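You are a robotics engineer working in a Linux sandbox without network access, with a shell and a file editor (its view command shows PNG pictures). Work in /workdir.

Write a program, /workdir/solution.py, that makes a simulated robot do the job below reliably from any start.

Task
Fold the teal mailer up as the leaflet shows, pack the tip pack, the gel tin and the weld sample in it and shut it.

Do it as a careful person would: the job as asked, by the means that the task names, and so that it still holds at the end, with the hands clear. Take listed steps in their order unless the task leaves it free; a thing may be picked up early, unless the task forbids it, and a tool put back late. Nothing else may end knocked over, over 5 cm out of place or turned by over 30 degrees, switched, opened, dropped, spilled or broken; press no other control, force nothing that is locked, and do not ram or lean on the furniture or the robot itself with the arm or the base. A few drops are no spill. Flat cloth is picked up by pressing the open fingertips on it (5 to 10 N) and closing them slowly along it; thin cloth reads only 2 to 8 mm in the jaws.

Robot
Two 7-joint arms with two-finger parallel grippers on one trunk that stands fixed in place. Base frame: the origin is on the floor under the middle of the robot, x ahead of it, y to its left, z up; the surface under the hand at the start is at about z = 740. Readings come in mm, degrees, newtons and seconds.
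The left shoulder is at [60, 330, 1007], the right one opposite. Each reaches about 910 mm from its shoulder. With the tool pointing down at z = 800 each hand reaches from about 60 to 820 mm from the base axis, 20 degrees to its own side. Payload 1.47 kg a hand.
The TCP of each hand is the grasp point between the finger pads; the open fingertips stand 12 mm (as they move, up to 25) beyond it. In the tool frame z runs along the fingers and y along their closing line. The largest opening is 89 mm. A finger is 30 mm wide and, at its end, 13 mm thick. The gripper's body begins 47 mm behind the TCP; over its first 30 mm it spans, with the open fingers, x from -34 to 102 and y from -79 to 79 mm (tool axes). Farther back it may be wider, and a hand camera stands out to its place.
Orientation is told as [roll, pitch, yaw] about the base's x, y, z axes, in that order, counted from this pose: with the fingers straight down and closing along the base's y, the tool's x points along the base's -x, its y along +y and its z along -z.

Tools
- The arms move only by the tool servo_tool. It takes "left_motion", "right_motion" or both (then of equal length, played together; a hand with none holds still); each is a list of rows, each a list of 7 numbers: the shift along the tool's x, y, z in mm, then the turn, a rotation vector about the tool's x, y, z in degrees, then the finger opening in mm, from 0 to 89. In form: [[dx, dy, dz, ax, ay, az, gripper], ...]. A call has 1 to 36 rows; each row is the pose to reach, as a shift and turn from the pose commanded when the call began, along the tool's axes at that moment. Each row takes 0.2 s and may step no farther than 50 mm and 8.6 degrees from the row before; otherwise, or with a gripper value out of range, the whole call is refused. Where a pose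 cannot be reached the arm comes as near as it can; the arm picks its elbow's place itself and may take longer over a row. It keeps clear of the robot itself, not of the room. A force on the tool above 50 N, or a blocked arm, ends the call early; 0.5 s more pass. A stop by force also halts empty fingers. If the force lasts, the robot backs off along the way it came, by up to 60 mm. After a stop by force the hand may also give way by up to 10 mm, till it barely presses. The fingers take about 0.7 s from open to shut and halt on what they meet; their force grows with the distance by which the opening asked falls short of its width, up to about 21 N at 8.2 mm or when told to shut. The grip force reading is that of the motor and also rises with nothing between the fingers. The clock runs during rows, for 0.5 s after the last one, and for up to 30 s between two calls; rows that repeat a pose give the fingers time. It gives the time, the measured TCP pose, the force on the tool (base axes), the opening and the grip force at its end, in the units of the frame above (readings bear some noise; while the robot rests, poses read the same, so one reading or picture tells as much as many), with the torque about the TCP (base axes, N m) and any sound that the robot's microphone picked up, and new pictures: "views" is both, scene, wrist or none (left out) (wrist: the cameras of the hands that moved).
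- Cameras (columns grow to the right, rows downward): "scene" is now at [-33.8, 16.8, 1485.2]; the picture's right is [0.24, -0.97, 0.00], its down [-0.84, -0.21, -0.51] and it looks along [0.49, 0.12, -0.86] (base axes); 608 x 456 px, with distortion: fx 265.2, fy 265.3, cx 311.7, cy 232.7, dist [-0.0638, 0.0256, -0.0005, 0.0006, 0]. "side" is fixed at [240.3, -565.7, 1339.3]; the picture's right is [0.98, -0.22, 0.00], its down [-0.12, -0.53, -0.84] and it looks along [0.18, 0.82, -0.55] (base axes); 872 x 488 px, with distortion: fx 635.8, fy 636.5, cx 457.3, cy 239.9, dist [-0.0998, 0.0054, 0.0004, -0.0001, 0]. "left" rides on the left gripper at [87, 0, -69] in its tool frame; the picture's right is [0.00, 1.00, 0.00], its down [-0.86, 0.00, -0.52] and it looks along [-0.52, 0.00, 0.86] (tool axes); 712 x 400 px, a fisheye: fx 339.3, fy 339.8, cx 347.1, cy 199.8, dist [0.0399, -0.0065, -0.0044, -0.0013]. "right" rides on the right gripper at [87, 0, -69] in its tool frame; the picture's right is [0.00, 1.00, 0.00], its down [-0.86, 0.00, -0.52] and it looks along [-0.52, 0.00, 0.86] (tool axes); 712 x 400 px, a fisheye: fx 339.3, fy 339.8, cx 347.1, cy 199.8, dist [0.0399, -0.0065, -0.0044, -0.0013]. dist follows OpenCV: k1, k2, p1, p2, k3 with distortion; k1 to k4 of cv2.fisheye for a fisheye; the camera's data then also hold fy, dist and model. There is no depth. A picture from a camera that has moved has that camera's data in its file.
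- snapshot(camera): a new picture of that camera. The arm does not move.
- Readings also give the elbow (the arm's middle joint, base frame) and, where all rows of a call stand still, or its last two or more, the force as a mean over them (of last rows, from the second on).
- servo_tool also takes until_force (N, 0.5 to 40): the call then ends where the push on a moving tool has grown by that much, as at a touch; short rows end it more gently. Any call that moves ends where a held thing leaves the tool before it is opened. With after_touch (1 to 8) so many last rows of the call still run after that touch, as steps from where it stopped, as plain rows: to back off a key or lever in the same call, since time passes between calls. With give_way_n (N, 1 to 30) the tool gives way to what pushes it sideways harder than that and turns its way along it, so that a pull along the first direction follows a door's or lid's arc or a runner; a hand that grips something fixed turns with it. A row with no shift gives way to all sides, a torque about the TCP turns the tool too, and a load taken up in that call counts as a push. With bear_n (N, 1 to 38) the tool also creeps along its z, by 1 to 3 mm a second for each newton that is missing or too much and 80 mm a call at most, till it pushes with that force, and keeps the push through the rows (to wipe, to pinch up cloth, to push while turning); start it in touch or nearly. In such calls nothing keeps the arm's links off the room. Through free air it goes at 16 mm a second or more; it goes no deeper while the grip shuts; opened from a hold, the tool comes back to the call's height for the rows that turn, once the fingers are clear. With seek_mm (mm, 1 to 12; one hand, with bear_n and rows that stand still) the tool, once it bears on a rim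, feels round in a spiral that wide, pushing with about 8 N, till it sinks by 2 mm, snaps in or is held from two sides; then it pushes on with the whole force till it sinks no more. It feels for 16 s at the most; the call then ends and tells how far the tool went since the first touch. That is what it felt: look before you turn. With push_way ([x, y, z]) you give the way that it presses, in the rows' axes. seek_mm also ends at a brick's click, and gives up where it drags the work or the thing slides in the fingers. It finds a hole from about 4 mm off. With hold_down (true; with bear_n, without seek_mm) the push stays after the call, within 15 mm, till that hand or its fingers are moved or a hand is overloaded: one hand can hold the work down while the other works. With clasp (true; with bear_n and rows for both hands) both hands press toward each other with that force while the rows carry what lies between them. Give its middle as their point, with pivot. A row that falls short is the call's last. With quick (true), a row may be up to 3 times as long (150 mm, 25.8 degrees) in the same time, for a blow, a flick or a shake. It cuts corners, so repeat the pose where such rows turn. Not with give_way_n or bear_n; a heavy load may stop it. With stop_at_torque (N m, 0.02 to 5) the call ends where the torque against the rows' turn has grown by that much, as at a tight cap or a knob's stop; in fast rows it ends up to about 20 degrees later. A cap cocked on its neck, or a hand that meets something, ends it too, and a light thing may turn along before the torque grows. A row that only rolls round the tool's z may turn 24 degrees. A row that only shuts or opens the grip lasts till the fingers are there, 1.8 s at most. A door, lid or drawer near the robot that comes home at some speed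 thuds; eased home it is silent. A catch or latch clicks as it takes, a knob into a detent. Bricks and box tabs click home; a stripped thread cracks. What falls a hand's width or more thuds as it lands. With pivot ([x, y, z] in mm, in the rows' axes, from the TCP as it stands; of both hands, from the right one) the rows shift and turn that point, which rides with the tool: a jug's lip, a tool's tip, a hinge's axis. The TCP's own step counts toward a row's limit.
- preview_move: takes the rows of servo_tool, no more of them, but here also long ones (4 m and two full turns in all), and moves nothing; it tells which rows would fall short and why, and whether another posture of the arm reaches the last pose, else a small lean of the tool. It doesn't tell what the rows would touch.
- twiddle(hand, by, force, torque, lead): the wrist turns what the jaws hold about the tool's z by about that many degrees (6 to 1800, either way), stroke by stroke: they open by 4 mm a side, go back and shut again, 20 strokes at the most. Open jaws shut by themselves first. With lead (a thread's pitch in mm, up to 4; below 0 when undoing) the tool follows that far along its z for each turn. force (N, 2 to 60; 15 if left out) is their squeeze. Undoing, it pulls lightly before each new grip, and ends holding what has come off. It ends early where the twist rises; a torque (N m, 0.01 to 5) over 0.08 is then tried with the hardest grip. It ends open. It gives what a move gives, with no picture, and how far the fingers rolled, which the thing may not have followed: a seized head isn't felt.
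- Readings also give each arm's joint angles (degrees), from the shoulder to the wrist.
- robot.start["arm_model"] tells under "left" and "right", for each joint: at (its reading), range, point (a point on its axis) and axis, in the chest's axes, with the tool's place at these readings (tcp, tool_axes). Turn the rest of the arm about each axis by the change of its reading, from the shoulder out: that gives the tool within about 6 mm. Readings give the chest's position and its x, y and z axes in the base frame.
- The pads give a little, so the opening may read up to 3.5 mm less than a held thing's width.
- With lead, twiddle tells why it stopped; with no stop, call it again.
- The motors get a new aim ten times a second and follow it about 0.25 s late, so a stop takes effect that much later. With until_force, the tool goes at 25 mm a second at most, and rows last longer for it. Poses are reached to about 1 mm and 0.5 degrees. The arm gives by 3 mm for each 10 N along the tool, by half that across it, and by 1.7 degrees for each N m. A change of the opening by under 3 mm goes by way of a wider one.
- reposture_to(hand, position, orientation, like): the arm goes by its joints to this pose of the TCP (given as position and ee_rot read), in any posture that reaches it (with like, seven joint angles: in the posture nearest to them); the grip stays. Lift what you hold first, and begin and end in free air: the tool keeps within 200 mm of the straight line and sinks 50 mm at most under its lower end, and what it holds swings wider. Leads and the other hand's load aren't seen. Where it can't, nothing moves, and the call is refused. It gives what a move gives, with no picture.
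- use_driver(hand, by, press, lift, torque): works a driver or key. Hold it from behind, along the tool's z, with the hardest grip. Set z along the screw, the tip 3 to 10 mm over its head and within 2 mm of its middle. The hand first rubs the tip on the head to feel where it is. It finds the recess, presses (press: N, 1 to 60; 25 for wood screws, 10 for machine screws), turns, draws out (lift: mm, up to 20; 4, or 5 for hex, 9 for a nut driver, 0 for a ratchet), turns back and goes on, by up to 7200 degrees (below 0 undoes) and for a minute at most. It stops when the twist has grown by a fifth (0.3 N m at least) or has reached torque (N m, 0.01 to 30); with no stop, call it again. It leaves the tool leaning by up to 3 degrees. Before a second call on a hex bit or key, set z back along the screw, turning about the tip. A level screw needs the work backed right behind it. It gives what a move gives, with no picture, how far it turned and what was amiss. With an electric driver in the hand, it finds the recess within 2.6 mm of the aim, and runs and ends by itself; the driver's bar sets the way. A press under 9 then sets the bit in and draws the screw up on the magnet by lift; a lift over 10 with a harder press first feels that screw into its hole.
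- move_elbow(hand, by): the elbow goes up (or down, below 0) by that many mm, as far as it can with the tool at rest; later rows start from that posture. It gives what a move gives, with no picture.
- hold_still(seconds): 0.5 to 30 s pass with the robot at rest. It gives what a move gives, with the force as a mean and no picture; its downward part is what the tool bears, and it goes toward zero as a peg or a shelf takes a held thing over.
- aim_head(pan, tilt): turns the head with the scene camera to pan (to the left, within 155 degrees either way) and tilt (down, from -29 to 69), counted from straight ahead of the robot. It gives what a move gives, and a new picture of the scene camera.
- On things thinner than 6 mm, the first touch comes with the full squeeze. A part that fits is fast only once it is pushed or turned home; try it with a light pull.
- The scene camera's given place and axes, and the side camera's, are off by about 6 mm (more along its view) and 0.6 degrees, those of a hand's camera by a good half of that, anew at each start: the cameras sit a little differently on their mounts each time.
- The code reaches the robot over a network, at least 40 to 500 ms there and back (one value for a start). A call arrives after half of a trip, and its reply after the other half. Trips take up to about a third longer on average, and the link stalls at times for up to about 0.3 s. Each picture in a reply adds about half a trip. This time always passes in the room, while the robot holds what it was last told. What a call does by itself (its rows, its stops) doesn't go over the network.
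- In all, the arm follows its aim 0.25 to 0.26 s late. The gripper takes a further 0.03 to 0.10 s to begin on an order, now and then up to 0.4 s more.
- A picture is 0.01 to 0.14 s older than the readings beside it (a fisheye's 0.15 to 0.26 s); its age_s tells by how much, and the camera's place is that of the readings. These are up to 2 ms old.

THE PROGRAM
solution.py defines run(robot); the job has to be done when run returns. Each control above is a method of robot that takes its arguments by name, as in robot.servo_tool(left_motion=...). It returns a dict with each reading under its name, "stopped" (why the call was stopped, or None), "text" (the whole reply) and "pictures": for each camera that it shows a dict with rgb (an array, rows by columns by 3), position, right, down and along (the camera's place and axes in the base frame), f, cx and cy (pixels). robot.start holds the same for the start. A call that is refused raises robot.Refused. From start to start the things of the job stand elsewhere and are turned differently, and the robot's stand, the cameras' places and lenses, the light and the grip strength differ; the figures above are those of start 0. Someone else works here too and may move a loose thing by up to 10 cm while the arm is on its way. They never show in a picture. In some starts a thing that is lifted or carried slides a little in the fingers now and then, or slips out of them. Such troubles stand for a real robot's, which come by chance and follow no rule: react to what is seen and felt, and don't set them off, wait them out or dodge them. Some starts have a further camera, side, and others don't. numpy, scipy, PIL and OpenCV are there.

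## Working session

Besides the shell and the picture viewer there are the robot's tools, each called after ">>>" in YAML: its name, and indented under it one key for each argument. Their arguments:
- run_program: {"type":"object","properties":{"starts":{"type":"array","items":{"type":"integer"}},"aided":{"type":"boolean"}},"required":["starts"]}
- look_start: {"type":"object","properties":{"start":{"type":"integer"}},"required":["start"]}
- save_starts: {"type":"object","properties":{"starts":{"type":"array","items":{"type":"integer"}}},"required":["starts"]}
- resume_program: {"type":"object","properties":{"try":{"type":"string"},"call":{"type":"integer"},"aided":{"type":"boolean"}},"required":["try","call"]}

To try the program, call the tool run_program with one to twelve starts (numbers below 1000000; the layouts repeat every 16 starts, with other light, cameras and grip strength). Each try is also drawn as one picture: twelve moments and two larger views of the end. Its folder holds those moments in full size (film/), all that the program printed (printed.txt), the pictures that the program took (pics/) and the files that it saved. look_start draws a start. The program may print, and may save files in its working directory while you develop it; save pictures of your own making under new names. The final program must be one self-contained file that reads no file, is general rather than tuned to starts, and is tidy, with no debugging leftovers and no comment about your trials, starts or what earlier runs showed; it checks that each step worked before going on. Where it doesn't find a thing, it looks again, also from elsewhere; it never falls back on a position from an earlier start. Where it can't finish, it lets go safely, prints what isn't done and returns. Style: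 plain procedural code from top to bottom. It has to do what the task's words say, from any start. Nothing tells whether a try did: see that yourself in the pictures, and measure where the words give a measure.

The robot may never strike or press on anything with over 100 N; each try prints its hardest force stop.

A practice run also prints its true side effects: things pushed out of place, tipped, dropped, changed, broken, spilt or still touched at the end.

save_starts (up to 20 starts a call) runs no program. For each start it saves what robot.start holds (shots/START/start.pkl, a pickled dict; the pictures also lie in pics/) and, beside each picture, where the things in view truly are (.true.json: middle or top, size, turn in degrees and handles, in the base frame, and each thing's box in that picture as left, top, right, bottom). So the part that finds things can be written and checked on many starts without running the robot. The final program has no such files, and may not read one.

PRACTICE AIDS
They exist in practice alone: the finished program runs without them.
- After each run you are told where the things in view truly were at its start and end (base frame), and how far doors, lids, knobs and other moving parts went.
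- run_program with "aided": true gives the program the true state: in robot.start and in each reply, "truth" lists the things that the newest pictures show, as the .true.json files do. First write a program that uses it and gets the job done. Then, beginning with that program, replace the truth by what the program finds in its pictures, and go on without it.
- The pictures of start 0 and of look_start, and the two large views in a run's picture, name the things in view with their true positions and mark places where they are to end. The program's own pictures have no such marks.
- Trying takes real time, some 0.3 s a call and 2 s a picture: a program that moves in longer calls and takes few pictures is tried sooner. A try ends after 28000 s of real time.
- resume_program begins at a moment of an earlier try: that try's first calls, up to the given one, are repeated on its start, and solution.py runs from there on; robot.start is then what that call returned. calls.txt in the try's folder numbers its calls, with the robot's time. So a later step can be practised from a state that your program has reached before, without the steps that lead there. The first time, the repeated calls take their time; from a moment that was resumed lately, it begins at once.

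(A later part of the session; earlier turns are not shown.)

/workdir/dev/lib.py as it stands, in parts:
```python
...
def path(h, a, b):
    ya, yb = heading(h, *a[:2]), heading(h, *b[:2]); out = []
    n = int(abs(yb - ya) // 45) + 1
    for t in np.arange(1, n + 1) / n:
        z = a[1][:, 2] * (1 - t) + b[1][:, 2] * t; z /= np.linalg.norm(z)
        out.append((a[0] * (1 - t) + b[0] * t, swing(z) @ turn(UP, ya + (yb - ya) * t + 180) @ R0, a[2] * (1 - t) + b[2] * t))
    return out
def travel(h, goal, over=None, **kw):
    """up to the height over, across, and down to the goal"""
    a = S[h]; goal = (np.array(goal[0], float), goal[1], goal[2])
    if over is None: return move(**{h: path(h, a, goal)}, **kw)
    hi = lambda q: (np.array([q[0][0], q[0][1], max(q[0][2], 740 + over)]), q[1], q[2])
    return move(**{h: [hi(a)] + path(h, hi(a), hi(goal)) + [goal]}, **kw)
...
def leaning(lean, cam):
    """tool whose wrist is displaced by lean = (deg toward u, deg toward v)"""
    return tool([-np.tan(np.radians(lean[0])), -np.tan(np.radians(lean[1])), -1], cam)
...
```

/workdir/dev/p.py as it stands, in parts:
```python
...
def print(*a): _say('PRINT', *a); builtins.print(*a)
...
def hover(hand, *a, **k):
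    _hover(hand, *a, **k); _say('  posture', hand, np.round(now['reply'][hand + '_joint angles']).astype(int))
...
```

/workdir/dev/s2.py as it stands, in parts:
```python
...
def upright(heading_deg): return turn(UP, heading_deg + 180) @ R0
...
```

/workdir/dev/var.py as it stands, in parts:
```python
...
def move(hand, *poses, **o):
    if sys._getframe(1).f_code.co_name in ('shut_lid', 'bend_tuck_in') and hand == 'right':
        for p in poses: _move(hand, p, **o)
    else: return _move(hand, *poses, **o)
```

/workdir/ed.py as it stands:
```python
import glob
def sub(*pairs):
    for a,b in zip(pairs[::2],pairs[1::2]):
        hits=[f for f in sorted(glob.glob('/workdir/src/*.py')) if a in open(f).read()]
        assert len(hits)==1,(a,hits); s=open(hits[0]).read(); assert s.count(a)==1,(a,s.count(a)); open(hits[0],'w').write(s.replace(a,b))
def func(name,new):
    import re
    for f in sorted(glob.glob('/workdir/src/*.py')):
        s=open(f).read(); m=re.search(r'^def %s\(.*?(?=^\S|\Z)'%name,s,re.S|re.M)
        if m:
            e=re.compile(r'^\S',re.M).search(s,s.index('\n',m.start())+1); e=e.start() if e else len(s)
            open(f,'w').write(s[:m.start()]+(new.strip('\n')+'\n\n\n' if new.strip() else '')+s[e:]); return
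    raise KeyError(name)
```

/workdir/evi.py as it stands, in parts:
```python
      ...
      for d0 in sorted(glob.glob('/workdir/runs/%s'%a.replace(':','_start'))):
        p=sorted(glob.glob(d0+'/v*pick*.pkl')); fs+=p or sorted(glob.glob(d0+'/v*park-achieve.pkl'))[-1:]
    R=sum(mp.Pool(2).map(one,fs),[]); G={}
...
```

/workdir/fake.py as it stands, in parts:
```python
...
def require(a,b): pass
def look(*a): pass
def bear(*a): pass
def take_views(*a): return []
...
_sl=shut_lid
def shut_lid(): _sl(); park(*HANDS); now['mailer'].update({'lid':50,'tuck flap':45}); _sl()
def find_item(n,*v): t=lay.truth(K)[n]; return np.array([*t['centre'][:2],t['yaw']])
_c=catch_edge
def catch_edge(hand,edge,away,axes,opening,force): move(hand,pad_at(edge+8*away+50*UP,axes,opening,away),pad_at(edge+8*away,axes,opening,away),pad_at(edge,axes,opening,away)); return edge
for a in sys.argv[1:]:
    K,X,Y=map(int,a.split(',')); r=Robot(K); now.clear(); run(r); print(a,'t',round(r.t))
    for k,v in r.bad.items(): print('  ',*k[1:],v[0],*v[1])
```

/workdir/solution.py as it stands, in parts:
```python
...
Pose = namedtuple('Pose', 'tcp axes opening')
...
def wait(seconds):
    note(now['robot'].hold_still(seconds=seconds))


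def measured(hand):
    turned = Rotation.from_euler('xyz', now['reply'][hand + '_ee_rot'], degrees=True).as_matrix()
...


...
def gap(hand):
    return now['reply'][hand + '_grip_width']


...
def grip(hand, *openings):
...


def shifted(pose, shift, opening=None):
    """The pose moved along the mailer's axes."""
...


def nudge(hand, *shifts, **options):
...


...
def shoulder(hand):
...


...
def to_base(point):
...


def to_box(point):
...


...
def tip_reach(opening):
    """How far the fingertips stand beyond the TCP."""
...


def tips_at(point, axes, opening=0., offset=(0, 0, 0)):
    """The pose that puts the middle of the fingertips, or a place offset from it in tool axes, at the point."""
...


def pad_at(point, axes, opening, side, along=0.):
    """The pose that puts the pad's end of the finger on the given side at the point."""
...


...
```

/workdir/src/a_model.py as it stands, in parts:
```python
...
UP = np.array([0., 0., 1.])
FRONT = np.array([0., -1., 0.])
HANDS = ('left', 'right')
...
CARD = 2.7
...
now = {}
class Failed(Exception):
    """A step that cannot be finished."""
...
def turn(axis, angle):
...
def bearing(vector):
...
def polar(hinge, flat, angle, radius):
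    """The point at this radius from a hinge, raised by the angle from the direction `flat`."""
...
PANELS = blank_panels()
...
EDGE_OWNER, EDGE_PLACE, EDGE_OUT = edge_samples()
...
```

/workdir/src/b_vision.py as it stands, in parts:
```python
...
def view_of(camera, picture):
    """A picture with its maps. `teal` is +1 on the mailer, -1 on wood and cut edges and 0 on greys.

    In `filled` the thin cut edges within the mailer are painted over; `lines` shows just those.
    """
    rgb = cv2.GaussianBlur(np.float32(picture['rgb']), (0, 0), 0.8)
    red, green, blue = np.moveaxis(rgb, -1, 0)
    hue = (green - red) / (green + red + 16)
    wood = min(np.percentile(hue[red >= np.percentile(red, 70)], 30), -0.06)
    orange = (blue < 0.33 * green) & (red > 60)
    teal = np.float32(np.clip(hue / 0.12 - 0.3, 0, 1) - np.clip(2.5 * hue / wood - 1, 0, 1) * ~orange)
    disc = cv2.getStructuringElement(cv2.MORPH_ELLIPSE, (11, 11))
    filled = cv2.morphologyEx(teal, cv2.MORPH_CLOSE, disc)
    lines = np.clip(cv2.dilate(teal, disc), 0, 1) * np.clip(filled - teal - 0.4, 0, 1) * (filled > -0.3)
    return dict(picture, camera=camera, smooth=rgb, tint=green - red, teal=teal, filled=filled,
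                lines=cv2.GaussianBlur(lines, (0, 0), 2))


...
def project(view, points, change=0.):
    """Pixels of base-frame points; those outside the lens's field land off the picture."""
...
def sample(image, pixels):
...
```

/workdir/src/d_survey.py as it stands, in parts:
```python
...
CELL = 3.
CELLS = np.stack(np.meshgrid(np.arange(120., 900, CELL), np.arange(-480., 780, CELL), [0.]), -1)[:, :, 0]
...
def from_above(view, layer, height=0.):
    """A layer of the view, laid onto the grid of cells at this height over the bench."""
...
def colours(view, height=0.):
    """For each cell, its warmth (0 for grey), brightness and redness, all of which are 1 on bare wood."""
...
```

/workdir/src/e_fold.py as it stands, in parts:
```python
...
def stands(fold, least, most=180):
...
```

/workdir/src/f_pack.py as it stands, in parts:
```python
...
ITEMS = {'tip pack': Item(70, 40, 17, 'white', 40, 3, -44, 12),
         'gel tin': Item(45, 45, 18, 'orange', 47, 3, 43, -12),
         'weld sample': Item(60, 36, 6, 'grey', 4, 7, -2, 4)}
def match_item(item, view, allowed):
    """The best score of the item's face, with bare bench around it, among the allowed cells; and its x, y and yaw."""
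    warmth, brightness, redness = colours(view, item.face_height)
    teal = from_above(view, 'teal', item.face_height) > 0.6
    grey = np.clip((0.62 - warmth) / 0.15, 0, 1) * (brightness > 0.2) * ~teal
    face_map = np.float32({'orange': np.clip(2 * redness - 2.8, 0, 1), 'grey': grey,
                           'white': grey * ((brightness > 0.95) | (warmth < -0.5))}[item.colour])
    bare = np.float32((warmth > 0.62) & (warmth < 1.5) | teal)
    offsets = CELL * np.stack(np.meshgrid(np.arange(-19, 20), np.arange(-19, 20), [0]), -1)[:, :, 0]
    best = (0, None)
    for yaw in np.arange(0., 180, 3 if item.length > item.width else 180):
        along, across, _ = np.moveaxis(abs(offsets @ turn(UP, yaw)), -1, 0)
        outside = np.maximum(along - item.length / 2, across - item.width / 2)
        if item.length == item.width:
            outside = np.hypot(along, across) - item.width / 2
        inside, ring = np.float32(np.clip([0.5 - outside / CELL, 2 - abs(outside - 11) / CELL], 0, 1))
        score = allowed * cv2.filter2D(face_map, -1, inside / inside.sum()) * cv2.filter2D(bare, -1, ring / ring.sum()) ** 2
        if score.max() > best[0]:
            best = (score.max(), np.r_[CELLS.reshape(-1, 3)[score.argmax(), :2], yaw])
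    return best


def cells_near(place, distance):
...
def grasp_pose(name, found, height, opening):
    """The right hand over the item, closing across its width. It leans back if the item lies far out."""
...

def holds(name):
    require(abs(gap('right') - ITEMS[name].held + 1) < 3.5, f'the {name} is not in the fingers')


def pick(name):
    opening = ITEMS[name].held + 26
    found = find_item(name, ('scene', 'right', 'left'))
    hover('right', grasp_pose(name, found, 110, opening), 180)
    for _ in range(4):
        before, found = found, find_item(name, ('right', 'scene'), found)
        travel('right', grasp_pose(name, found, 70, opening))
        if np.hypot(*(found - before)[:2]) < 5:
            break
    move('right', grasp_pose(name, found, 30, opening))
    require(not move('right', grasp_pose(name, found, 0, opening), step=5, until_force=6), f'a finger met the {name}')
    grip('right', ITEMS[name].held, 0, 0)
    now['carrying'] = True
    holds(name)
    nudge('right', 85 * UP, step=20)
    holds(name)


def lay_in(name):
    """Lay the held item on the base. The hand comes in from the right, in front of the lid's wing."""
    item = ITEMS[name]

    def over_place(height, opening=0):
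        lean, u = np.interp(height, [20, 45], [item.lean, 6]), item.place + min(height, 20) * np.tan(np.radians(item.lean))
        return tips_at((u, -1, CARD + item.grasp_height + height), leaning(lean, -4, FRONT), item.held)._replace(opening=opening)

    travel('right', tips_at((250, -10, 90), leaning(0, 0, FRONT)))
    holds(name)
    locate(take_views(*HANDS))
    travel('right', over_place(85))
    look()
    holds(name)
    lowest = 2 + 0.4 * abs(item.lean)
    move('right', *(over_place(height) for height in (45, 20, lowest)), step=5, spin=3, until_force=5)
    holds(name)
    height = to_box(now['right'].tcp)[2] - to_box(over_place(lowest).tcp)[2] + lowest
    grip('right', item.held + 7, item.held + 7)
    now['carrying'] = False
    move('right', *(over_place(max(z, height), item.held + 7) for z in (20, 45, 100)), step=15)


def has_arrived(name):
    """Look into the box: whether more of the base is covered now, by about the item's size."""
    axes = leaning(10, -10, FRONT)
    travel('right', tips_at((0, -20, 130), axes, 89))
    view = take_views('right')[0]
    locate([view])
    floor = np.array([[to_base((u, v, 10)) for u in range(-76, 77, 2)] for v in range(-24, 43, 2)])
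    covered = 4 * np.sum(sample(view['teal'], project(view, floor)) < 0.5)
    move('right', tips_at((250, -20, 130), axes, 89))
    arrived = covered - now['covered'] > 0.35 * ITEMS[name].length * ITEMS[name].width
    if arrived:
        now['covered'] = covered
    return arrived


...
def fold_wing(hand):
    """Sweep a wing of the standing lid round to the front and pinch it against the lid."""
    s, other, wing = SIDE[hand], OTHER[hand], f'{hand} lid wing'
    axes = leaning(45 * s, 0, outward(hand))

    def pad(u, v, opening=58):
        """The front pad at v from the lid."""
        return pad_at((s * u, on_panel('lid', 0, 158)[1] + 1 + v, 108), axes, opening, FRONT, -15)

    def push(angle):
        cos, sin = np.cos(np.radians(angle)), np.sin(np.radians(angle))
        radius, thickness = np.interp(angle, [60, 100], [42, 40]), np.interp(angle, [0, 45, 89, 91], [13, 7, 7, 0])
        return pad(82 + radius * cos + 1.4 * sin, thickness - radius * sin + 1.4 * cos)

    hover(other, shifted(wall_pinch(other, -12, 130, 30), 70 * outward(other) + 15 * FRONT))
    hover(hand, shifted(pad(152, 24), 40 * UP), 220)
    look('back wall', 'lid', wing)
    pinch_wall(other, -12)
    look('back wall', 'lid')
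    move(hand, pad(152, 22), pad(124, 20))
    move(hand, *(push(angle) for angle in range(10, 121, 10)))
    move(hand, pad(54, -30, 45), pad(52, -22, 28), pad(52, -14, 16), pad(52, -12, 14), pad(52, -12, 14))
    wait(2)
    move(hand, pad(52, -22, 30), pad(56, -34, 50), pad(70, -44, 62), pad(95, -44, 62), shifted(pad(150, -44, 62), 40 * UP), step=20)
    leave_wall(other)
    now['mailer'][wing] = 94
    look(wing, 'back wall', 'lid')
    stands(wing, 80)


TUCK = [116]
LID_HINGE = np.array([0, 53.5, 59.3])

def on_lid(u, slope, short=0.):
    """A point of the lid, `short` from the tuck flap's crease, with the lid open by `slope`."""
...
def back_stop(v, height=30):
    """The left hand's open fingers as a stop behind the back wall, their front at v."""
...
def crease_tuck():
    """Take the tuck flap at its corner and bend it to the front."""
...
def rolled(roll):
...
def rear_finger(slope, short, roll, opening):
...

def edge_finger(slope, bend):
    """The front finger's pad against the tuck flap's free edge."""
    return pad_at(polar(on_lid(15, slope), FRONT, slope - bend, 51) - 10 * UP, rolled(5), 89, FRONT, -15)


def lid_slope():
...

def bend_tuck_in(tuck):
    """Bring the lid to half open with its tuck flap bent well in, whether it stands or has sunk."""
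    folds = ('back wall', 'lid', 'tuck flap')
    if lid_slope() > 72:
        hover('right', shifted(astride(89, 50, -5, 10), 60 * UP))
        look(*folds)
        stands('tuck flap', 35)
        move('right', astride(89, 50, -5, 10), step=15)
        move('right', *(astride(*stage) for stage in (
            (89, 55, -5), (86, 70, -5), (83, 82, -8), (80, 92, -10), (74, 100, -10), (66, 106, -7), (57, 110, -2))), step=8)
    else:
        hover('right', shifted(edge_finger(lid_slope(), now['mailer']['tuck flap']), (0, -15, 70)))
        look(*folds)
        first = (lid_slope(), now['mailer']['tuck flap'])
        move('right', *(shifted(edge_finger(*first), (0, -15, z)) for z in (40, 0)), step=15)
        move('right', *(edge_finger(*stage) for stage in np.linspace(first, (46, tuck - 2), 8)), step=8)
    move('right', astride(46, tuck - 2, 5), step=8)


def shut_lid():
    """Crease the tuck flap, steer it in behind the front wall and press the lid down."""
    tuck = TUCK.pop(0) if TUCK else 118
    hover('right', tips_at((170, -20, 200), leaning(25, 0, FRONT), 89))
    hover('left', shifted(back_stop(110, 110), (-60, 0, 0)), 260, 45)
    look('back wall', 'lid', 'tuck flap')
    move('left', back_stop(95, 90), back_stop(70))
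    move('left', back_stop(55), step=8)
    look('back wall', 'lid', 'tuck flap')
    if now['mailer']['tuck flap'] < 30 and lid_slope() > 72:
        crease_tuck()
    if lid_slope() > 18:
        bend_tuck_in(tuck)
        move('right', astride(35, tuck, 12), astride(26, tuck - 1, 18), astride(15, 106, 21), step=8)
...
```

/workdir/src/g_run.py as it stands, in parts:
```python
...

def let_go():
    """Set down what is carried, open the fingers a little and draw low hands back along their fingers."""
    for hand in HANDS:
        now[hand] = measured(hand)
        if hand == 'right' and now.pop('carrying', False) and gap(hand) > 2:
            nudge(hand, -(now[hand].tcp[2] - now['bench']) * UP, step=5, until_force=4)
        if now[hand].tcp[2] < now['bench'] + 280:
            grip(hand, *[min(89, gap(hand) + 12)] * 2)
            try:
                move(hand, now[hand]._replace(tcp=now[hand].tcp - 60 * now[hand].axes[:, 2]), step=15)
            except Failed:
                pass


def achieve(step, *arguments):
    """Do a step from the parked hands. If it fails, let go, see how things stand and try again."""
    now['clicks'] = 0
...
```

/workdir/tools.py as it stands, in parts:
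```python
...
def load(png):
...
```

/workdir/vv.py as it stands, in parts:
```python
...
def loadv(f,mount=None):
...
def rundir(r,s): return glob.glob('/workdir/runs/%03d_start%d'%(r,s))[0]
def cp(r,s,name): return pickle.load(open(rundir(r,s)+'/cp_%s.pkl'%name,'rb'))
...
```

```bash
cd /workdir && cat > tmp/g.py <<'E'
from vv import *
for s in (80,81,82,86,89,90,92,94,83,91):
    f=[x for x in sorted(glob.glob(rundir(65,s)+'/v*look-look.pkl')) if int(os.path.basename(x)[1:5])>cp(65,s,'fold_wing_left')['clock']][2]
    d=pickle.load(open(f,'rb')); t=d['true']; print(s,os.path.basename(f),{k:round(t[k],1) for k in ('front wall','back wall','lid','tuck flap','left lid wing','right lid wing','left outer wall','right outer wall','base')})
print(d['truth']['teal mailer'], d['truth']['teal mailer tuck flap'])
E
python3 tmp/g.py
```

```text
80 v1130_look-look.pkl {'front wall': 84.9, 'back wall': 88.7, 'lid': 1.2, 'tuck flap': 48.8, 'left lid wing': 89.6, 'right lid wing': 98.2, 'left outer wall': 89.6, 'right outer wall': 89.5, 'base': 0}
81 v1291_look-look.pkl {'front wall': 87.0, 'back wall': 88.6, 'lid': -0.6, 'tuck flap': 49.9, 'left lid wing': 91.0, 'right lid wing': 93.2, 'left outer wall': 89.7, 'right outer wall': 89.5, 'base': 0}
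82 v1179_look-look.pkl {'front wall': 87.0, 'back wall': 87.3, 'lid': 2.1, 'tuck flap': 48.8, 'left lid wing': 89.9, 'right lid wing': 89.9, 'left outer wall': 89.7, 'right outer wall': 89.5, 'base': 0}
86 v1321_look-look.pkl {'front wall': 87.7, 'back wall': 88.9, 'lid': 1.6, 'tuck flap': 49.7, 'left lid wing': 90.3, 'right lid wing': 91.6, 'left outer wall': 89.6, 'right outer wall': 89.5, 'base': 0}
89 v1206_look-look.pkl {'front wall': 85.2, 'back wall': 88.6, 'lid': 0.4, 'tuck flap': 49.2, 'left lid wing': 92.7, 'right lid wing': 91.8, 'left outer wall': 89.6, 'right outer wall': 89.6, 'base': 0}
90 v1433_look-look.pkl {'front wall': 86.1, 'back wall': 89.2, 'lid': 0.3, 'tuck flap': 49.0, 'left lid wing': 90.9, 'right lid wing': 92.1, 'left outer wall': 89.6, 'right outer wall': 89.5, 'base': 0}
92 v1386_look-look.pkl {'front wall': 86.8, 'back wall': 87.4, 'lid': -0.8, 'tuck flap': 49.5, 'left lid wing': 93.4, 'right lid wing': 92.0, 'left outer wall': 89.7, 'right outer wall': 89.5, 'base': 0}
94 v1224_look-look.pkl {'front wall': 85.4, 'back wall': 88.1, 'lid': 0.4, 'tuck flap': 49.1, 'left lid wing': 90.6, 'right lid wing': 91.8, 'left outer wall': 89.6, 'right outer wall': 89.5, 'base': 0}
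83 v1269_look-look.pkl {'front wall': 87.4, 'back wall': 87.6, 'lid': 2.3, 'tuck flap': 48.8, 'left lid wing': 89.2, 'right lid wing': 91.9, 'left outer wall': 89.5, 'right outer wall': 89.5, 'base': 0}
91 v1210_look-look.pkl {'front wall': 87.7, 'back wall': 87.4, 'lid': 1.2, 'tuck flap': 49.0, 'left lid wing': 92.6, 'right lid wing': 91.3, 'left outer wall': 89.6, 'right outer wall': 89.5, 'base': 0}
{'name': 'teal mailer', 'centre': [381.0, 255.0, 741.0], 'size': [186.0, 103.0, 3.0], 'yaw': -107.0, 'tilt': 0, 'foot_top_z': [740.0, 743.0]} {'name': 'teal mailer tuck flap', 'centre': [417.0, 244.0, 916.0], 'handles': [[405.0, 248.0, 928.0]], 'moves': 'turns', 'axis': [-0.29, -0.96, 0.0], 'pivot': [435.0, 238.0, 899.0], 'now': 49.0, 'shut_open': [90.0, 0.0]}
```

View /workdir/runs/065_start90/film.png

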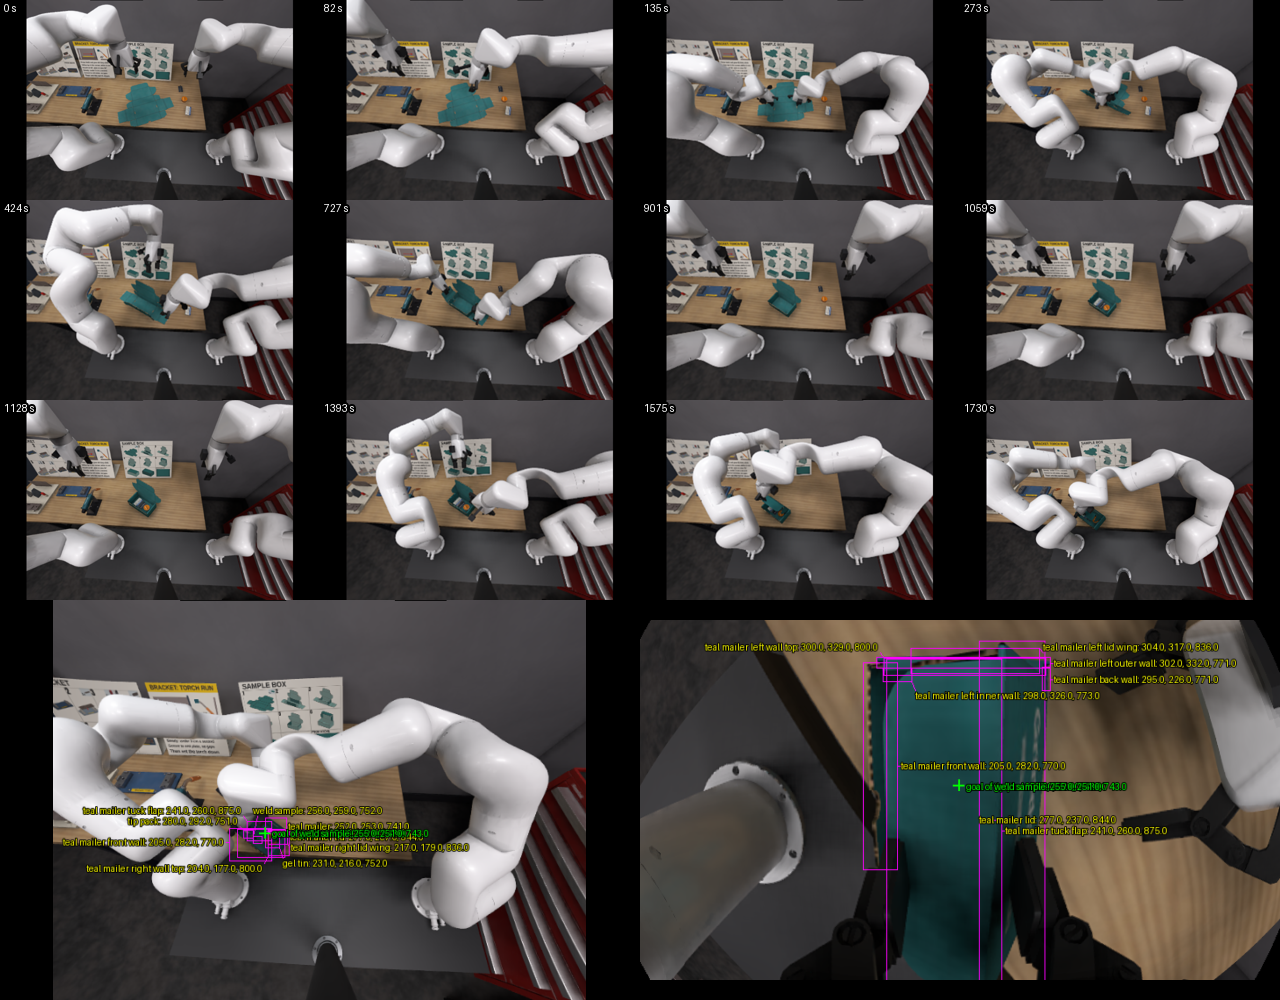

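```bash
cd /workdir && python3 - <<'E'
from ed import *
sub("smooth=rgb, tint=green - red,","smooth=rgb, tint=green - red, hue=hue,")
sub("""    bare = np.float32((warmth > 0.62) & (warmth < 1.5) | teal)""",
    """    bare = np.float32((warmth > 0.62) & (warmth < 1.5) | teal & cells_near(to_base((0, 0, 0)), 200))""")
sub("""    covered = 4 * np.sum(sample(view['teal'], project(view, floor)) < 0.5)
""","""    wall = np.array([[to_base((u, 50, z)) for u in range(-60, 61, 4)] for z in range(25, 50, 4)])
    floor_hue, wall_hue = (sample(view['hue'], project(view, points)) for points in (floor, wall))
    covered = 4 * np.sum(floor_hue < 0.55 * np.median(wall_hue))
""")
E
cat > tmp/h.py <<'E'
from vv import *
for d0 in sorted(glob.glob('/workdir/runs/06[45]_*')):
    out=[]
    for f in sorted(glob.glob(d0+'/v*has_arrived*.pkl')):
        d=loadv(f); view=d['views'][0]
        floor = np.array([[to_base((u, v, 10)) for u in range(-76, 77, 2)] for v in range(-24, 43, 2)])
        wall = np.array([[to_base((u, 50, z)) for u in range(-60, 61, 4)] for z in range(25, 50, 4)])
        a,b=(sample(view['hue'], project(view, p)) for p in (floor, wall))
        n=sum(np.hypot(*to_box(np.array(d['truth'][k]['centre']))[:2])<80 for k in ITEMS)
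        out.append((n,int(4*np.sum(a<.55*np.median(b)))))
    print(d0[-11:],out)
E
python3 tmp/h.py; grep -h "holds\|pick<pack r.*gf" runs/065_*/log.txt | awk '{for(i=1;i<=NF;i++) if($i=="g") printf "%s ", $(i+1)}'; echo; python3 evi.py '065:*' 2>&1 | tail -3; sed -i "s/v\*pick\*.pkl/v*find_item*.pkl/" evi.py; python3 evi.py '065:*' | cut -c1-200
```

```text
064_start64 []
064_start66 []
064_start68 []
064_start72 []
064_start73 []
064_start75 []
064_start77 []
064_start79 []
065_start80 [(np.int64(1), 3008), (np.int64(2), 5492), (np.int64(3), 7644)]
065_start81 [(np.int64(1), 3120), (np.int64(2), 5544), (np.int64(3), 7620)]
065_start82 [(np.int64(1), 3028), (np.int64(2), 5428), (np.int64(3), 7340)]
065_start83 [(np.int64(1), 2928), (np.int64(2), 5284), (np.int64(3), 7376)]
065_start84 [(np.int64(1), 3172), (np.int64(2), 5624), (np.int64(3), 7748)]
065_start85 [(np.int64(1), 3116), (np.int64(2), 5588), (np.int64(3), 7620)]
065_start86 [(np.int64(1), 3136), (np.int64(2), 5644), (np.int64(3), 7732)]
065_start89 [(np.int64(1), 2968), (np.int64(2), 5436), (np.int64(3), 7392)]
065_start90 [(np.int64(1), 2828), (np.int64(2), 5132), (np.int64(3), 7184), (np.int64(3), 7012), (np.int64(3), 7012), (np.int64(3), 7248)]
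065_start91 [(np.int64(1), 3008), (np.int64(2), 5388), (np.int64(3), 7448)]
065_start92 [(np.int64(1), 2948), (np.int64(2), 5448), (np.int64(3), 7308)]
065_start94 [(np.int64(1), 2940), (np.int64(2), 5376), (np.int64(3), 7284)]
39.7 39.7 46.8 46.8 4.1 4.1 39.8 39.8 46.0 46.0 4.3 4.3 39.8 39.8 46.4 46.4 4.1 4.1 40.0 40.0 46.5 46.5 4.0 4.0 39.8 39.8 46.8 46.8 3.8 3.8 40.0 40.0 46.9 46.9 4.0 4.0 40.0 40.0 46.7 46.7 4.1 4.1 40.2 40.2 46.4 46.4 4.0 4.0 39.6 39.6 45.7 45.7 4.4 4.4 0.0 0.0 40.0 40.0 46.8 46.8 3.8 3.8 40.0 40.0 46.8 46.8 4.1 4.1 40.0 40.0 46.2 46.2 3.9 3.9 
('gel tin', 'close', np.False_) 14 min [ 0.67  0.08 -1.39 -0.82  0.  ] med [0.95 0.09 0.33 0.99 0.  ] max [0.99 0.13 3.08 2.21 0.  ]
('gel tin', 'scene', np.False_) 25 min [ 0.63  0.05 -3.    1.    0.  ] med [0.9  0.11 0.01 3.   0.  ] max [0.98 0.13 4.   4.   0.  ]
('tip pack', 'close', np.False_) 15 min [ 0.85  0.33 -1.41 -0.33 -1.  ] med [0.92 0.35 0.98 0.78 0.  ] max [0.97 0.39 3.45 2.47 2.  ]
('tip pack', 'scene', np.False_) 13 min [ 0.76  0.27 -3.01 -2.   -3.  ] med [ 0.87  0.33 -0.    2.    0.  ] max [0.9  0.36 5.   4.   2.  ]
('weld sample', 'close', np.False_) 12 min [ 0.91  0.29 -0.62 -1.31 -1.  ] med [0.94 0.31 0.61 0.76 0.  ] max [0.98 0.32 2.88 1.68 1.  ]
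('weld sample', 'scene', np.False_) 24 min [ 0.77  0.25 -2.   -0.99 -4.  ] med [ 0.88  0.28 -0.5   2.    0.  ] max [0.97 0.32 4.   4.   2.  ]
```

```bash
cd /workdir && python3 - <<'E'
from ed import *
func('find_item','''
def spot_item(name, camera, near=None):
    """The item's x, y and yaw if the camera shows it well, outside the box."""
    allowed = (cells_near(shoulder('right'), 800) if near is None else cells_near(near, 130)) & ~cells_near(to_base((0, 0, 0)), 90)
    score, found = match_item(ITEMS[name], take_views(camera)[0], allowed)
    return found if score > 0.45 else None


def find_item(name):
    """Look for the item from the head and the parked hands, then from places over the bench."""
    for camera, place in (('scene', None), ('right', None), ('left', None),
                          ('right', (360, -60)), ('right', (520, -60)), ('right', (450, -300))):
        if place:
            hover(camera, Pose(np.array([*place, now['bench'] + 260]), upright(0), 89))
        found = spot_item(name, camera)
        if found is not None:
            return found
    raise Failed(f'the {name} is not to be seen')
''')
func('holds','''
def holds(name):
    require(max(2, ITEMS[name].held - 7) < gap('right') < ITEMS[name].held + 3, f'the {name} is not in the fingers')
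''')
func('pick','''
def pick(name):
    """Come down on the item in steps, looking at each one, since someone may move it."""
    opening, height, found = max(ITEMS[name].held + 26, 66), 110, find_item(name)
    hover('right', grasp_pose(name, found, height, opening), 180)
    for _ in range(8):
        seen = spot_item(name, 'right', found)
        require(seen is not None or height < 110, f'the {name} is not where it was')
        steady = seen is not None and np.hypot(*(seen - found)[:2]) < 14
        found = found if seen is None else seen
        if steady and height == 30:
            break
        height = height - 40 if steady else 110
        travel('right', grasp_pose(name, found, height, opening), height)
    move('right', grasp_pose(name, found, 25, opening))
    require(not move('right', grasp_pose(name, found, 0, opening), step=5, until_force=6), f'a finger met the {name}')
    grip('right', ITEMS[name].held, 0, 0)
    holds(name)
    now['picked at'] = now['right']
    nudge('right', 85 * UP, step=20)
    holds(name)
''')
sub("""    grip('right', item.held + 7, item.held + 7)
    now['carrying'] = False
""","""    require(height < 30, f'the {name} does not go into the box')
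    grip('right', item.held + 7, item.held + 7)
    del now['picked at']
""")
func('let_go','''
def let_go():
    """Put back what is carried, open the fingers a little and draw low hands back along their fingers."""
    place = now.pop('picked at', None)
    if place and gap('right') > 2:
        travel('right', shifted(place, 25 * UP), 110)
        move('right', place, step=5, until_force=4)
    for hand in HANDS:
        now[hand] = measured(hand)
        if now[hand].tcp[2] < now['bench'] + 280:
            grip(hand, *[min(89, gap(hand) + 12)] * 2)
            try:
                move(hand, now[hand]._replace(tcp=now[hand].tcp - 60 * now[hand].axes[:, 2]), step=15)
            except Failed:
                pass
''')
sub("""    hover('left', shifted(back_stop(110, 110), (-60, 0, 0)), 260, 45)
""","""    hover('left', tips_at((-75, 125, 140), leaning(-28, 10, -FRONT), 89), 260, 45)
""")
E
sed -i "s/^def find_item(n,\*v): .*/def spot_item(n,*v): t=lay.truth(K)[n]; return np.array([*t['centre'][:2],t['yaw']])/" fake.py
(python3 fake.py 4,436,249 5,427,203 > tmp/f1 2>&1 & python3 fake.py 7,440,280 10,354,184 > tmp/f2 2>&1; wait; cat tmp/f1 tmp/f2 | cut -c1-170)
```

```text
The mailer is folded, packed and shut.
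4,436,249 t 845
   ARMS  0 raise_front:845 (31, 47)
   far left  -297 raise_side:1006<fold_side:1077 
   lim left 0 lock_side:1036<fold_side:1082 [ 44.   4. -42. 147.  -8.  28. 175.]
   REACH left -27 park:563<shut_lid:69 [-24.  48.  38.  36.  -6. 127. -10.]
   ARMS  2 shut_lid:1370<shut_lid:69 (31, 46)
   REACH left -27 park:563<run:1445 [-24.  48.  38.  36.  -6. 127. -10.]
The mailer is folded, packed and shut.
5,427,203 t 844
   ARMS  0 raise_front:845 (31, 47)
   lim left 0 lock_side:1036<fold_side:1082 [ 50.   5. -41. 147.  -8.  29. 175.]
   REACH left -60 park:563<shut_lid:69 [ -1.  67.  41.  15. -17. 146.  -9.]
   ARMS  -24 park:563<shut_lid:69 (15, 40)
   REACH left -60 park:563<run:1445 [ -1.  67.  41.  15. -17. 146.  -9.]
   ARMS  -24 park:563<run:1445 (15, 40)
The mailer is folded, packed and shut.
7,440,280 t 844
   ARMS  0 raise_front:845 (31, 47)
   far left  -301 raise_side:1006<fold_side:1077 
   lim left 0 lock_side:1036<fold_side:1082 [ 40.   4. -42. 148.  -9.  28. 175.]
   REACH right -6 lay_in:1210<pack:1238 [  57.   69.   11.   27.  -12.   77. -108.]
   REACH right -312 shut_lid:1372<shut_lid:69 [ 67. 108.   6.  -3. -18. 119. -26.]
   lim right 0 shut_lid:1370<shut_lid:69 [ 51.  79.  13.  -3.  -2.  93. -27.]
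   REACH left -63 park:563<shut_lid:69 [-21.  57.  36.  27.  -9. 137. -11.]
   ARMS  2 shut_lid:1370<shut_lid:69 (31, 46)
   REACH left -63 park:563<run:1445 [-21.  57.  36.  27.  -9. 137. -11.]
The mailer is folded, packed and shut.
10,354,184 t 844
   ARMS  0 raise_front:845 (31, 47)
   lim right 0 push_ear:931<fold_ears:944 [ 71. -15. -15. 169.  -2. -12. 175.]
   REACH right -9 push_ear:927<fold_ears:949 [-21.  14.  75. 147. -91.  27. -14.]
   lim left 0 lock_side:1036<fold_side:1082 [ -7.  -7.  22. 158. -10.  26. 175.]
   lim right 0 raise_side:1006<fold_side:1077 [-108.   -3.  175.  162.   23.   -5. -108.]
   lim right 0 hover:543<park:563 [-120.   33.  175.  163.   21.    6.  153.]
   ARMS  2 shut_lid:1370<shut_lid:69 (31, 46)
```

```bash
cd /workdir && grep -h GOAL runs/06[1-5]_*/log.txt | sort | uniq -c; W=200 ./lg2 65 84 "checkpoint fold_wing_left" | head -12; W=220 ./lg2 65 90 "checkpoint pack_weld" "checkpoint fold_wing_right" | head -30
```

```text
      1 GOAL {'x': 350, 'y': 180, 'yaw': -119}
      1 GOAL {'x': 350, 'y': 185, 'yaw': -119}
      1 GOAL {'x': 370, 'y': 225, 'yaw': -111}
      1 GOAL {'x': 370, 'y': 235, 'yaw': -109}
      1 GOAL {'x': 370, 'y': 245, 'yaw': -107}
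      1 GOAL {'x': 375, 'y': 220, 'yaw': -111}
      2 GOAL {'x': 375, 'y': 230, 'yaw': -110}
      1 GOAL {'x': 375, 'y': 245, 'yaw': -107}
      1 GOAL {'x': 380, 'y': 225, 'yaw': -110}
      9 GOAL {'x': 380, 'y': 245, 'yaw': -107}
      2 GOAL {'x': 380, 'y': 270, 'yaw': -103}
      1 GOAL {'x': 385, 'y': 210, 'yaw': -112}
      1 GOAL {'x': 385, 'y': 230, 'yaw': -109}
      1 GOAL {'x': 385, 'y': 245, 'yaw': -107}
      1 GOAL {'x': 410, 'y': 270, 'yaw': -102}
      1 GOAL {'x': 415, 'y': 205, 'yaw': -111}
      1 GOAL {'x': 420, 'y': 200, 'yaw': -112}
      1 GOAL {'x': 420, 'y': 250, 'yaw': -105}
      1 GOAL {'x': 425, 'y': 250, 'yaw': -104}
      1 GOAL {'x': 430, 'y': 230, 'yaw': -107}
      1 GOAL {'x': 430, 'y': 240, 'yaw': -106}
      1 GOAL {'x': 430, 'y': 275, 'yaw': -100}
== checkpoint fold_wing_L 1186.6 real 2675 err [1.3 1.6 -0.2] {L fr ear:-9, L bk ear:-12, R fr ear:-8, R bk ear:-13, R top:-11, R inner:6}
 posture L [18 -26 -30 120 -13 84 82]
 posture R [-115 28 146 120 -15 84 126]
 posture R [-67 24 118 140 -26 30 -89]
1214 travel<hover l [-78 117 253] F [1 0 0] g 88.9 e0.0 L hand out of reach, approached as far as the arm can:row 19 (row 19:the arm is stretched; short by 7.0 mm and 3.0 degrees)
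PRINT shut_lid:the L hand cannot reach its place
1215 let_go l [-78 117 253] F [1 0 0] g 88.9 e0.9 
1216 let_go l [-79 117 254] F [1 0 0] g 88.9 e0.0 L hand out of reach, approached as far as the arm can:row 1 (row 1:the arm is stretched; short by 14.0 mm and 0.0 degrees)
1217 let_go r [171 -20 201] F [0 0 0] g 88.8 e0.0 
1219 let_go r [195 -20 255] F [0 0 0] g 88.8 e1.4 
 posture L [17 -26 -29 120 -13 84 82]
 posture R [-116 28 146 119 -15 84 126]
== checkpoint pack_weldsample 1203.3 real 2686 err [0.4 0.9 0.2] {L fr ear:-7, L bk ear:-11, L top:-8, R fr ear:-7, R bk ear:-10, R top:-11}
 posture R [-115 28 146 120 -15 84 126]
 posture L [0 -27 -6 158 6 39 138]
 posture R [-81 19 119 168 -2 -20 157]
 look look<look err [0.5 -0. 0.2] {L fr ear:-7, L bk ear:-11, L top:-8, R fr ear:-8, R bk ear:-10, R top:-12} mis 0.02 {bk:84, lid:1, R lid wing:0} 2s
1227 pinch_wall<fold_wing l [-88 -28 85] F [1 1 -1] g 29.4 e2.0 
1229 pinch_wall<fold_wing l [-91 -29 34] F [0 0 1] g 29.4 e1.1 
1231 pinch_wall<fold_wing l [-91 -29 34] F [0 1 -1] g 9.7 gf28 e0.9 L top:80, L inner:101 
1232 pinch_wall<fold_wing l [-91 -29 34] F [1 0 0] g 9.7 gf28 e0.9 
1232 bear<pinch_wall l [-91 -29 34] F [1 -2 5] g 9.7 gf28 e1.2 
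 look look<look err [-0.5 -0.6 0.4] {L fr ear:-6, L bk ear:-10, L top:-7, L inner:-7, R fr ear:-8, R bk ear:-11, R top:-12} mis 0.03 {bk:83, lid:1} 1s
1236 fold_wing r [162 113 130] F [0 0 -1] g 57.5 e0.0 R hand out of reach, approached as far as the arm can:row 1 (row 1:the arm would meet the robots body; short by 14.0 mm and 0.0 degrees)
PRINT fold_wing:the R hand cannot reach its place
1238 let_go l [-91 -29 34] F [0 0 0] g 21.6 e0.1 
1239 let_go l [-90 -42 90] F [0 1 0] g 21.6 e2.5 
1240 let_go r [164 113 132] F [0 0 0] g 69.6 e0.1 
1242 let_go r [207 116 174] F [1 -1 0] g 69.6 e2.3 
 posture L [17 -27 -29 120 -13 83 82]
 posture R [-116 28 147 120 -15 84 126]
 look look_afresh err [-0.4 1.5 0.3] {L fr ear:-7, L bk ear:-11, R fr ear:-8, R bk ear:-11, R top:-12} mis 0.00 {bk:83, base:-1, fr:86, lid:1} 13s
 posture L [0 -27 -7 158 7 40 138]
 posture R [-80 19 118 167 -2 -20 157]
 look look<look err [0.9 0.9 0.3] {L fr ear:-7, L bk ear:-10, L top:-6, R fr ear:-9, R bk ear:-11, R top:-12} mis 0.02 {bk:83, lid:1, R lid wing:1} 3s
1282 pinch_wall<fold_wing l [-88 -28 84] F [0 1 0] g 29.8 e2.1 
1284 pinch_wall<fold_wing l [-88 -29 35] F [1 0 0] g 29.8 e1.5 
1286 pinch_wall<fold_wing l [-89 -29 35] F [0 -1 1] g 9.9 gf28 e1.2 
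1287 pinch_wall<fold_wing l [-89 -29 35] F [-1 0 1] g 9.9 gf28 e1.2 
1287 bear<pinch_wall l [-90 -28 35] F [3 -1 7] g 9.9 gf28 e1.8 y:185 
 look look<look err [0. -1.3 0.3] {L fr ear:-6, L bk ear:-10, L top:-6, L inner:-7, R fr ear:-10, R bk ear:-11, R top:-13} mis 0.03 {bk:83, lid:1} 1s
1292 fold_wing r [133 111 98] F [1 1 -1] g 57.7 e1.9 L top:79 
```

```bash
cd /workdir && cat > tmp/w.py <<'E'
from vv import *
seen=set()
for d0 in sorted(glob.glob('/workdir/runs/06[1245]_*')):
    s=int(d0.split('start')[1]); fs=glob.glob(d0+'/v*choose_work*.pkl')
    if not fs: continue
    d=loadv(fs[0]); view=d['views'][0]
    free = cv2.medianBlur(np.uint8((abs(colours(view)[0] - 1) < 0.4) | (from_above(view, 'teal') > 0.3)), 7)
    room = CELL * (cv2.distanceTransform(free, cv2.DIST_L2, 5) - cv2.distanceTransform(1 - free, cv2.DIST_L2, 5))
    needed = np.vstack([EDGE_PLACE, [(u, v, 0) for u in (-270, -240, 240) for v in (-40, 0, 40)]])
    P=[]
    for x in np.arange(350., 460, 5):
        for y in np.arange(180., 300, 5):
            yaw=bearing([x, y, 0] - shoulder('left')) - 92
            points = needed @ turn(UP, yaw).T + [x, y, 0]
            c = sample(room, ((points - CELLS[0, 0]) / CELL)[None, :, :2]).min()
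            l, r = (np.hypot(*([x, y] - shoulder(hand)[:2])) for hand in HANDS)
            P.append((x,y,c,l,r))
    P=np.array(P); x,y,c,l,r=P.T; out=[]
    for lo,hi,k in ((0,695,3),(620,685,3),(620,680,5)):
        cost=5*np.maximum(0,22-c)+k*(np.maximum(0,325-l)+np.maximum(0,r-hi)+np.maximum(0,lo-r))+np.hypot(x-380,y-245); out.append(P[cost.argmin()].astype(int))
    if out[0][:2].tolist()!=[380,245]: print(s%16,s,*out)
E
python3 tmp/w.py | sort -n
```

```text
2 34 [385 240  21 337 656] [385 240  21 337 656] [385 240  21 337 656]
3 35 [425 245  21 374 681] [425 245  21 374 681] [430 240  25 380 679]
3 83 [420 250  21 368 682] [420 250  21 368 682] [425 240  23 375 676]
4 52 [410 205  21 371 639] [410 205  21 371 639] [410 205  21 371 639]
4 68 [385 210  22 346 630] [385 210  22 346 630] [385 210  22 346 630]
4 84 [420 200  25 382 640] [420 200  25 382 640] [420 200  25 382 640]
5 85 [430 240  18 380 679] [430 240  18 380 679] [430 240  18 380 679]
7 55 [420 240  15 371 674] [420 240  15 371 674] [420 240  15 371 674]
8 56 [380 270  22 325 680] [380 270  22 325 680] [380 270  22 325 680]
8 72 [380 270  21 325 680] [380 270  21 325 680] [380 270  21 325 680]
9 73 [370 235  18 324 644] [370 235  18 324 644] [370 235  18 324 644]
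9 89 [370 235  18 324 644] [370 235  18 324 644] [370 235  18 324 644]
10 58 [350 185  16 324 591] [360 225   5 317 630] [360 215   3 321 622]
10 90 [350 180  16 326 586] [350 245  14 302 643] [360 215   3 321 622]
11 75 [370 225  19 327 635] [370 225  19 327 635] [370 225  19 327 635]
11 91 [370 245  20 321 653] [370 245  20 321 653] [370 230  19 325 640]
12 92 [375 220  17 333 633] [375 220  17 333 633] [375 220  17 333 633]
13 77 [375 245   4 326 655] [375 245   4 326 655] [375 245   4 326 655]
14 94 [385 245   7 335 660] [385 245   7 335 660] [385 245   7 335 660]
15 79 [410 270  14 355 694] [380 270   9 325 680] [380 270   9 325 680]
```

```bash
cd /workdir && python3 - <<'E'
from ed import *
sub("TUCK = [116]\n","TUCK = [122]\n")
sub("shifted(pad(152, 24), 40 * UP), 220)","shifted(pad(142, 24), 40 * UP), 220)",
    "move(hand, pad(152, 22), pad(124, 20))","move(hand, pad(140, 22), pad(124, 20))",
    "shifted(pad(150, -44, 62), 40 * UP)","shifted(pad(145, -44, 62), 40 * UP)")
func('astride','''
def astride(slope, bend, roll, radius):
    """The front finger on the tuck flap, at this radius, and the rear one on the lid, so that both angles are held."""
    front = polar(polar(on_lid(15, slope), FRONT, slope - bend, radius), FRONT, slope - bend + 90, CARD / 2)
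    return pad_at(front, rolled(roll), 32, FRONT, -15)
''')
func('edge_finger','')
func('bend_tuck_in','''
def bend_tuck_in():
    """Bring the lid to half open with its tuck flap bent well in, whether it stands or has sunk."""
    def stages():
        slope = lid_slope()
        if slope > 72:
            return (89, 55, -5, 31), (86, 70, -5, 30), (83, 82, -5, 30), (80, 92, -8, 30), (74, 100, -10, 29), (66, 106, -7, 28), (57, 112, -2, 27)
        return (slope, 55, 15, 30), (slope, 70, 20, 30), (44, 85, 20, 29), (45, 100, 15, 27)

    hover('right', shifted(astride(*stages()[0]), 70 * UP))
    move('left', back_stop(50), step=3)
    look('back wall', 'lid', 'tuck flap')
    stands('tuck flap', 30)
    move('right', shifted(astride(*stages()[0]), 15 * UP), step=15)
    move('right', *(astride(*stage) for stage in stages()), step=6)


def steer_tuck_down():
    """Lower the lid till the tuck flap is behind the front wall. If it meets the wall, it is bent farther."""
    first = TUCK.pop(0) if TUCK else 122
    move('right', astride(46, first - 4, 5, 25), step=6)
    for bend in (first, first + 8):
        move('right', astride(36, bend, 12, 24), step=6)
        if not move('right', astride(26, bend, 18, 23), astride(18, bend - 4, 21, 22), step=4, until_force=10):
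            return
    raise Failed('the tuck flap meets the front wall')
''')
func('shut_lid','''
def shut_lid():
    """Crease the tuck flap, steer it in behind the front wall and press the lid down."""
    behind = tips_at((-75, 125, 140), leaning(-28, 10, -FRONT), 89)
    hover('right', tips_at((170, -20, 200), leaning(25, 0, FRONT), 89))
    hover('left', behind, 260, 45)
    look('back wall', 'lid', 'tuck flap')
    move('left', back_stop(95, 90), back_stop(70))
    move('left', back_stop(55), step=8)
    look('back wall', 'lid', 'tuck flap')
    if now['mailer']['tuck flap'] < 30 and lid_slope() > 72:
        crease_tuck()
    if lid_slope() > 18:
        bend_tuck_in()
        steer_tuck_down()
        move('right', *(rear_finger(*stage) for stage in ((14, 32, 15, 38), (13, 32, 7, 48), (12, 31, 0, 58))), step=4)
    else:
        hover('right', shifted(rear_finger(11, 30, 0, 70), 30 * UP))
    move('right', rear_finger(11, 30, 0, 70), rear_finger(6, 25, 0, 70), step=4)
    bear('right', 8)
    wait(2)
    pressed_to = to_box(measured('right').tcp)[2] - tip_reach(70)
    nudge('right', 20 * UP, step=5)
    nudge('right', 120 * UP)
    move('left', back_stop(75, 45), back_stop(95, 90), behind)
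    now['mailer'].update({'back wall': 90, 'lid': 90, 'tuck flap': 88} if pressed_to < 65 else {'back wall': 90, 'lid': 50, 'tuck flap': 45})
    wait(3)
    look('lid')
    stands('lid', 78)
    require(pressed_to < 66, 'the lid does not go down')
''')
sub("    move('right', rear_finger(11, 30, 0, 70), rear_finger(6, 25, 0, 70), step=4)\n","    move('right', *(rear_finger(slope, short, 0, 70) for slope, short in ((11, 30), (6, 27), (2, 26))), step=4)\n")
E
cat > tmp/g.py <<'E'
from vv import *
now['bench']=740.; now['mailer']=dict.fromkeys(PANELS,0.)|dict(x=0,y=0,yaw=0)
for st in ((89, 55, -5, 31), (86, 70, -5, 30), (83, 82, -5, 30), (80, 92, -8, 30), (74, 100, -10, 29), (66, 106, -7, 28), (57, 112, -2, 27),(46,118,5,25),(36,122,12,24),(26,122,18,23),(18,118,21,22),(40, 55, 15, 30), (40, 70, 20, 30), (44, 85, 20, 29), (45, 100, 15, 27)):
    s,b,r,R=st; f=polar(polar(on_lid(15, s), FRONT, s - b, R), FRONT, s - b + 90, CARD / 2); ac=polar(0,-FRONT,r,1); rear=f+32*ac; n=polar(0,FRONT,s+90,1)
    print(st,'rear clear %.1f'%((rear-LID_HINGE)@n-CARD/2),'crease clear %.1f'%((rear-on_lid(15,s))@ac),'outer edge',(f-13*ac)[1:])
E
python3 tmp/g.py
(python3 fake.py 4,436,249 5,427,203 > tmp/f1 2>&1 & python3 fake.py 15,420,278 10,354,184 > tmp/f2 2>&1; wait; cat tmp/f1 tmp/f2 | cut -c1-170 | grep -v "raise_front\|lock_side")
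```

```text
(89, 55, -5, 31) rear clear 5.9 crease clear 5.5 outer edge [ 13.9 178.5]
(86, 70, -5, 30) rear clear 2.5 crease clear 2.8 outer edge [  5.1 169.4]
(83, 82, -5, 30) rear clear 0.4 crease clear 2.0 outer edge [ -1.6 161.2]
(80, 92, -8, 30) rear clear -0.9 crease clear 3.3 outer edge [ -6.3 154.3]
(74, 100, -10, 29) rear clear -1.4 crease clear 7.7 outer edge [-13.4 145.8]
(66, 106, -7, 28) rear clear -1.2 crease clear 11.9 outer edge [-22.2 134.9]
(57, 112, -2, 27) rear clear -0.7 crease clear 16.2 outer edge [-30.3 121.9]
(46, 118, 5, 25) rear clear 0.8 crease clear 21.0 outer edge [-37.6 106.5]
(36, 122, 12, 24) rear clear 1.4 crease clear 24.1 outer edge [-42.8  91.3]
(26, 122, 18, 23) rear clear 0.7 crease clear 25.9 outer edge [-47.3  75.9]
(18, 118, 21, 22) rear clear -1.3 crease clear 26.5 outer edge [-50.9  63.5]
(40, 55, 15, 30) rear clear 1.1 crease clear 2.0 outer edge [-64.7 113.5]
(40, 70, 20, 30) rear clear -1.4 crease clear 2.2 outer edge [-61.7 105. ]
(44, 85, 20, 29) rear clear -1.4 crease clear 4.4 outer edge [-53.1 106. ]
(45, 100, 15, 27) rear clear -0.5 crease clear 10.4 outer edge [-46.1 105. ]
The mailer is folded, packed and shut.
4,436,249 t 848
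   far left  -297 raise_side:1006<fold_side:1077 
The mailer is folded, packed and shut.
5,427,203 t 848
The mailer is folded, packed and shut.
15,420,278 t 847
   far left  -300 raise_side:1006<fold_side:1077 
The mailer is folded, packed and shut.
10,354,184 t 847
   lim right 0 push_ear:931<fold_ears:944 [ 71. -15. -15. 169.  -2. -12. 175.]
   REACH right -9 push_ear:927<fold_ears:949 [-21.  14.  75. 147. -91.  27. -14.]
   lim right 0 raise_side:1006<fold_side:1077 [-108.   -3.  175.  162.   23.   -5. -108.]
   lim right 0 hover:543<park:563 [-120.   32.  175.  162.   22.    6.  152.]
```

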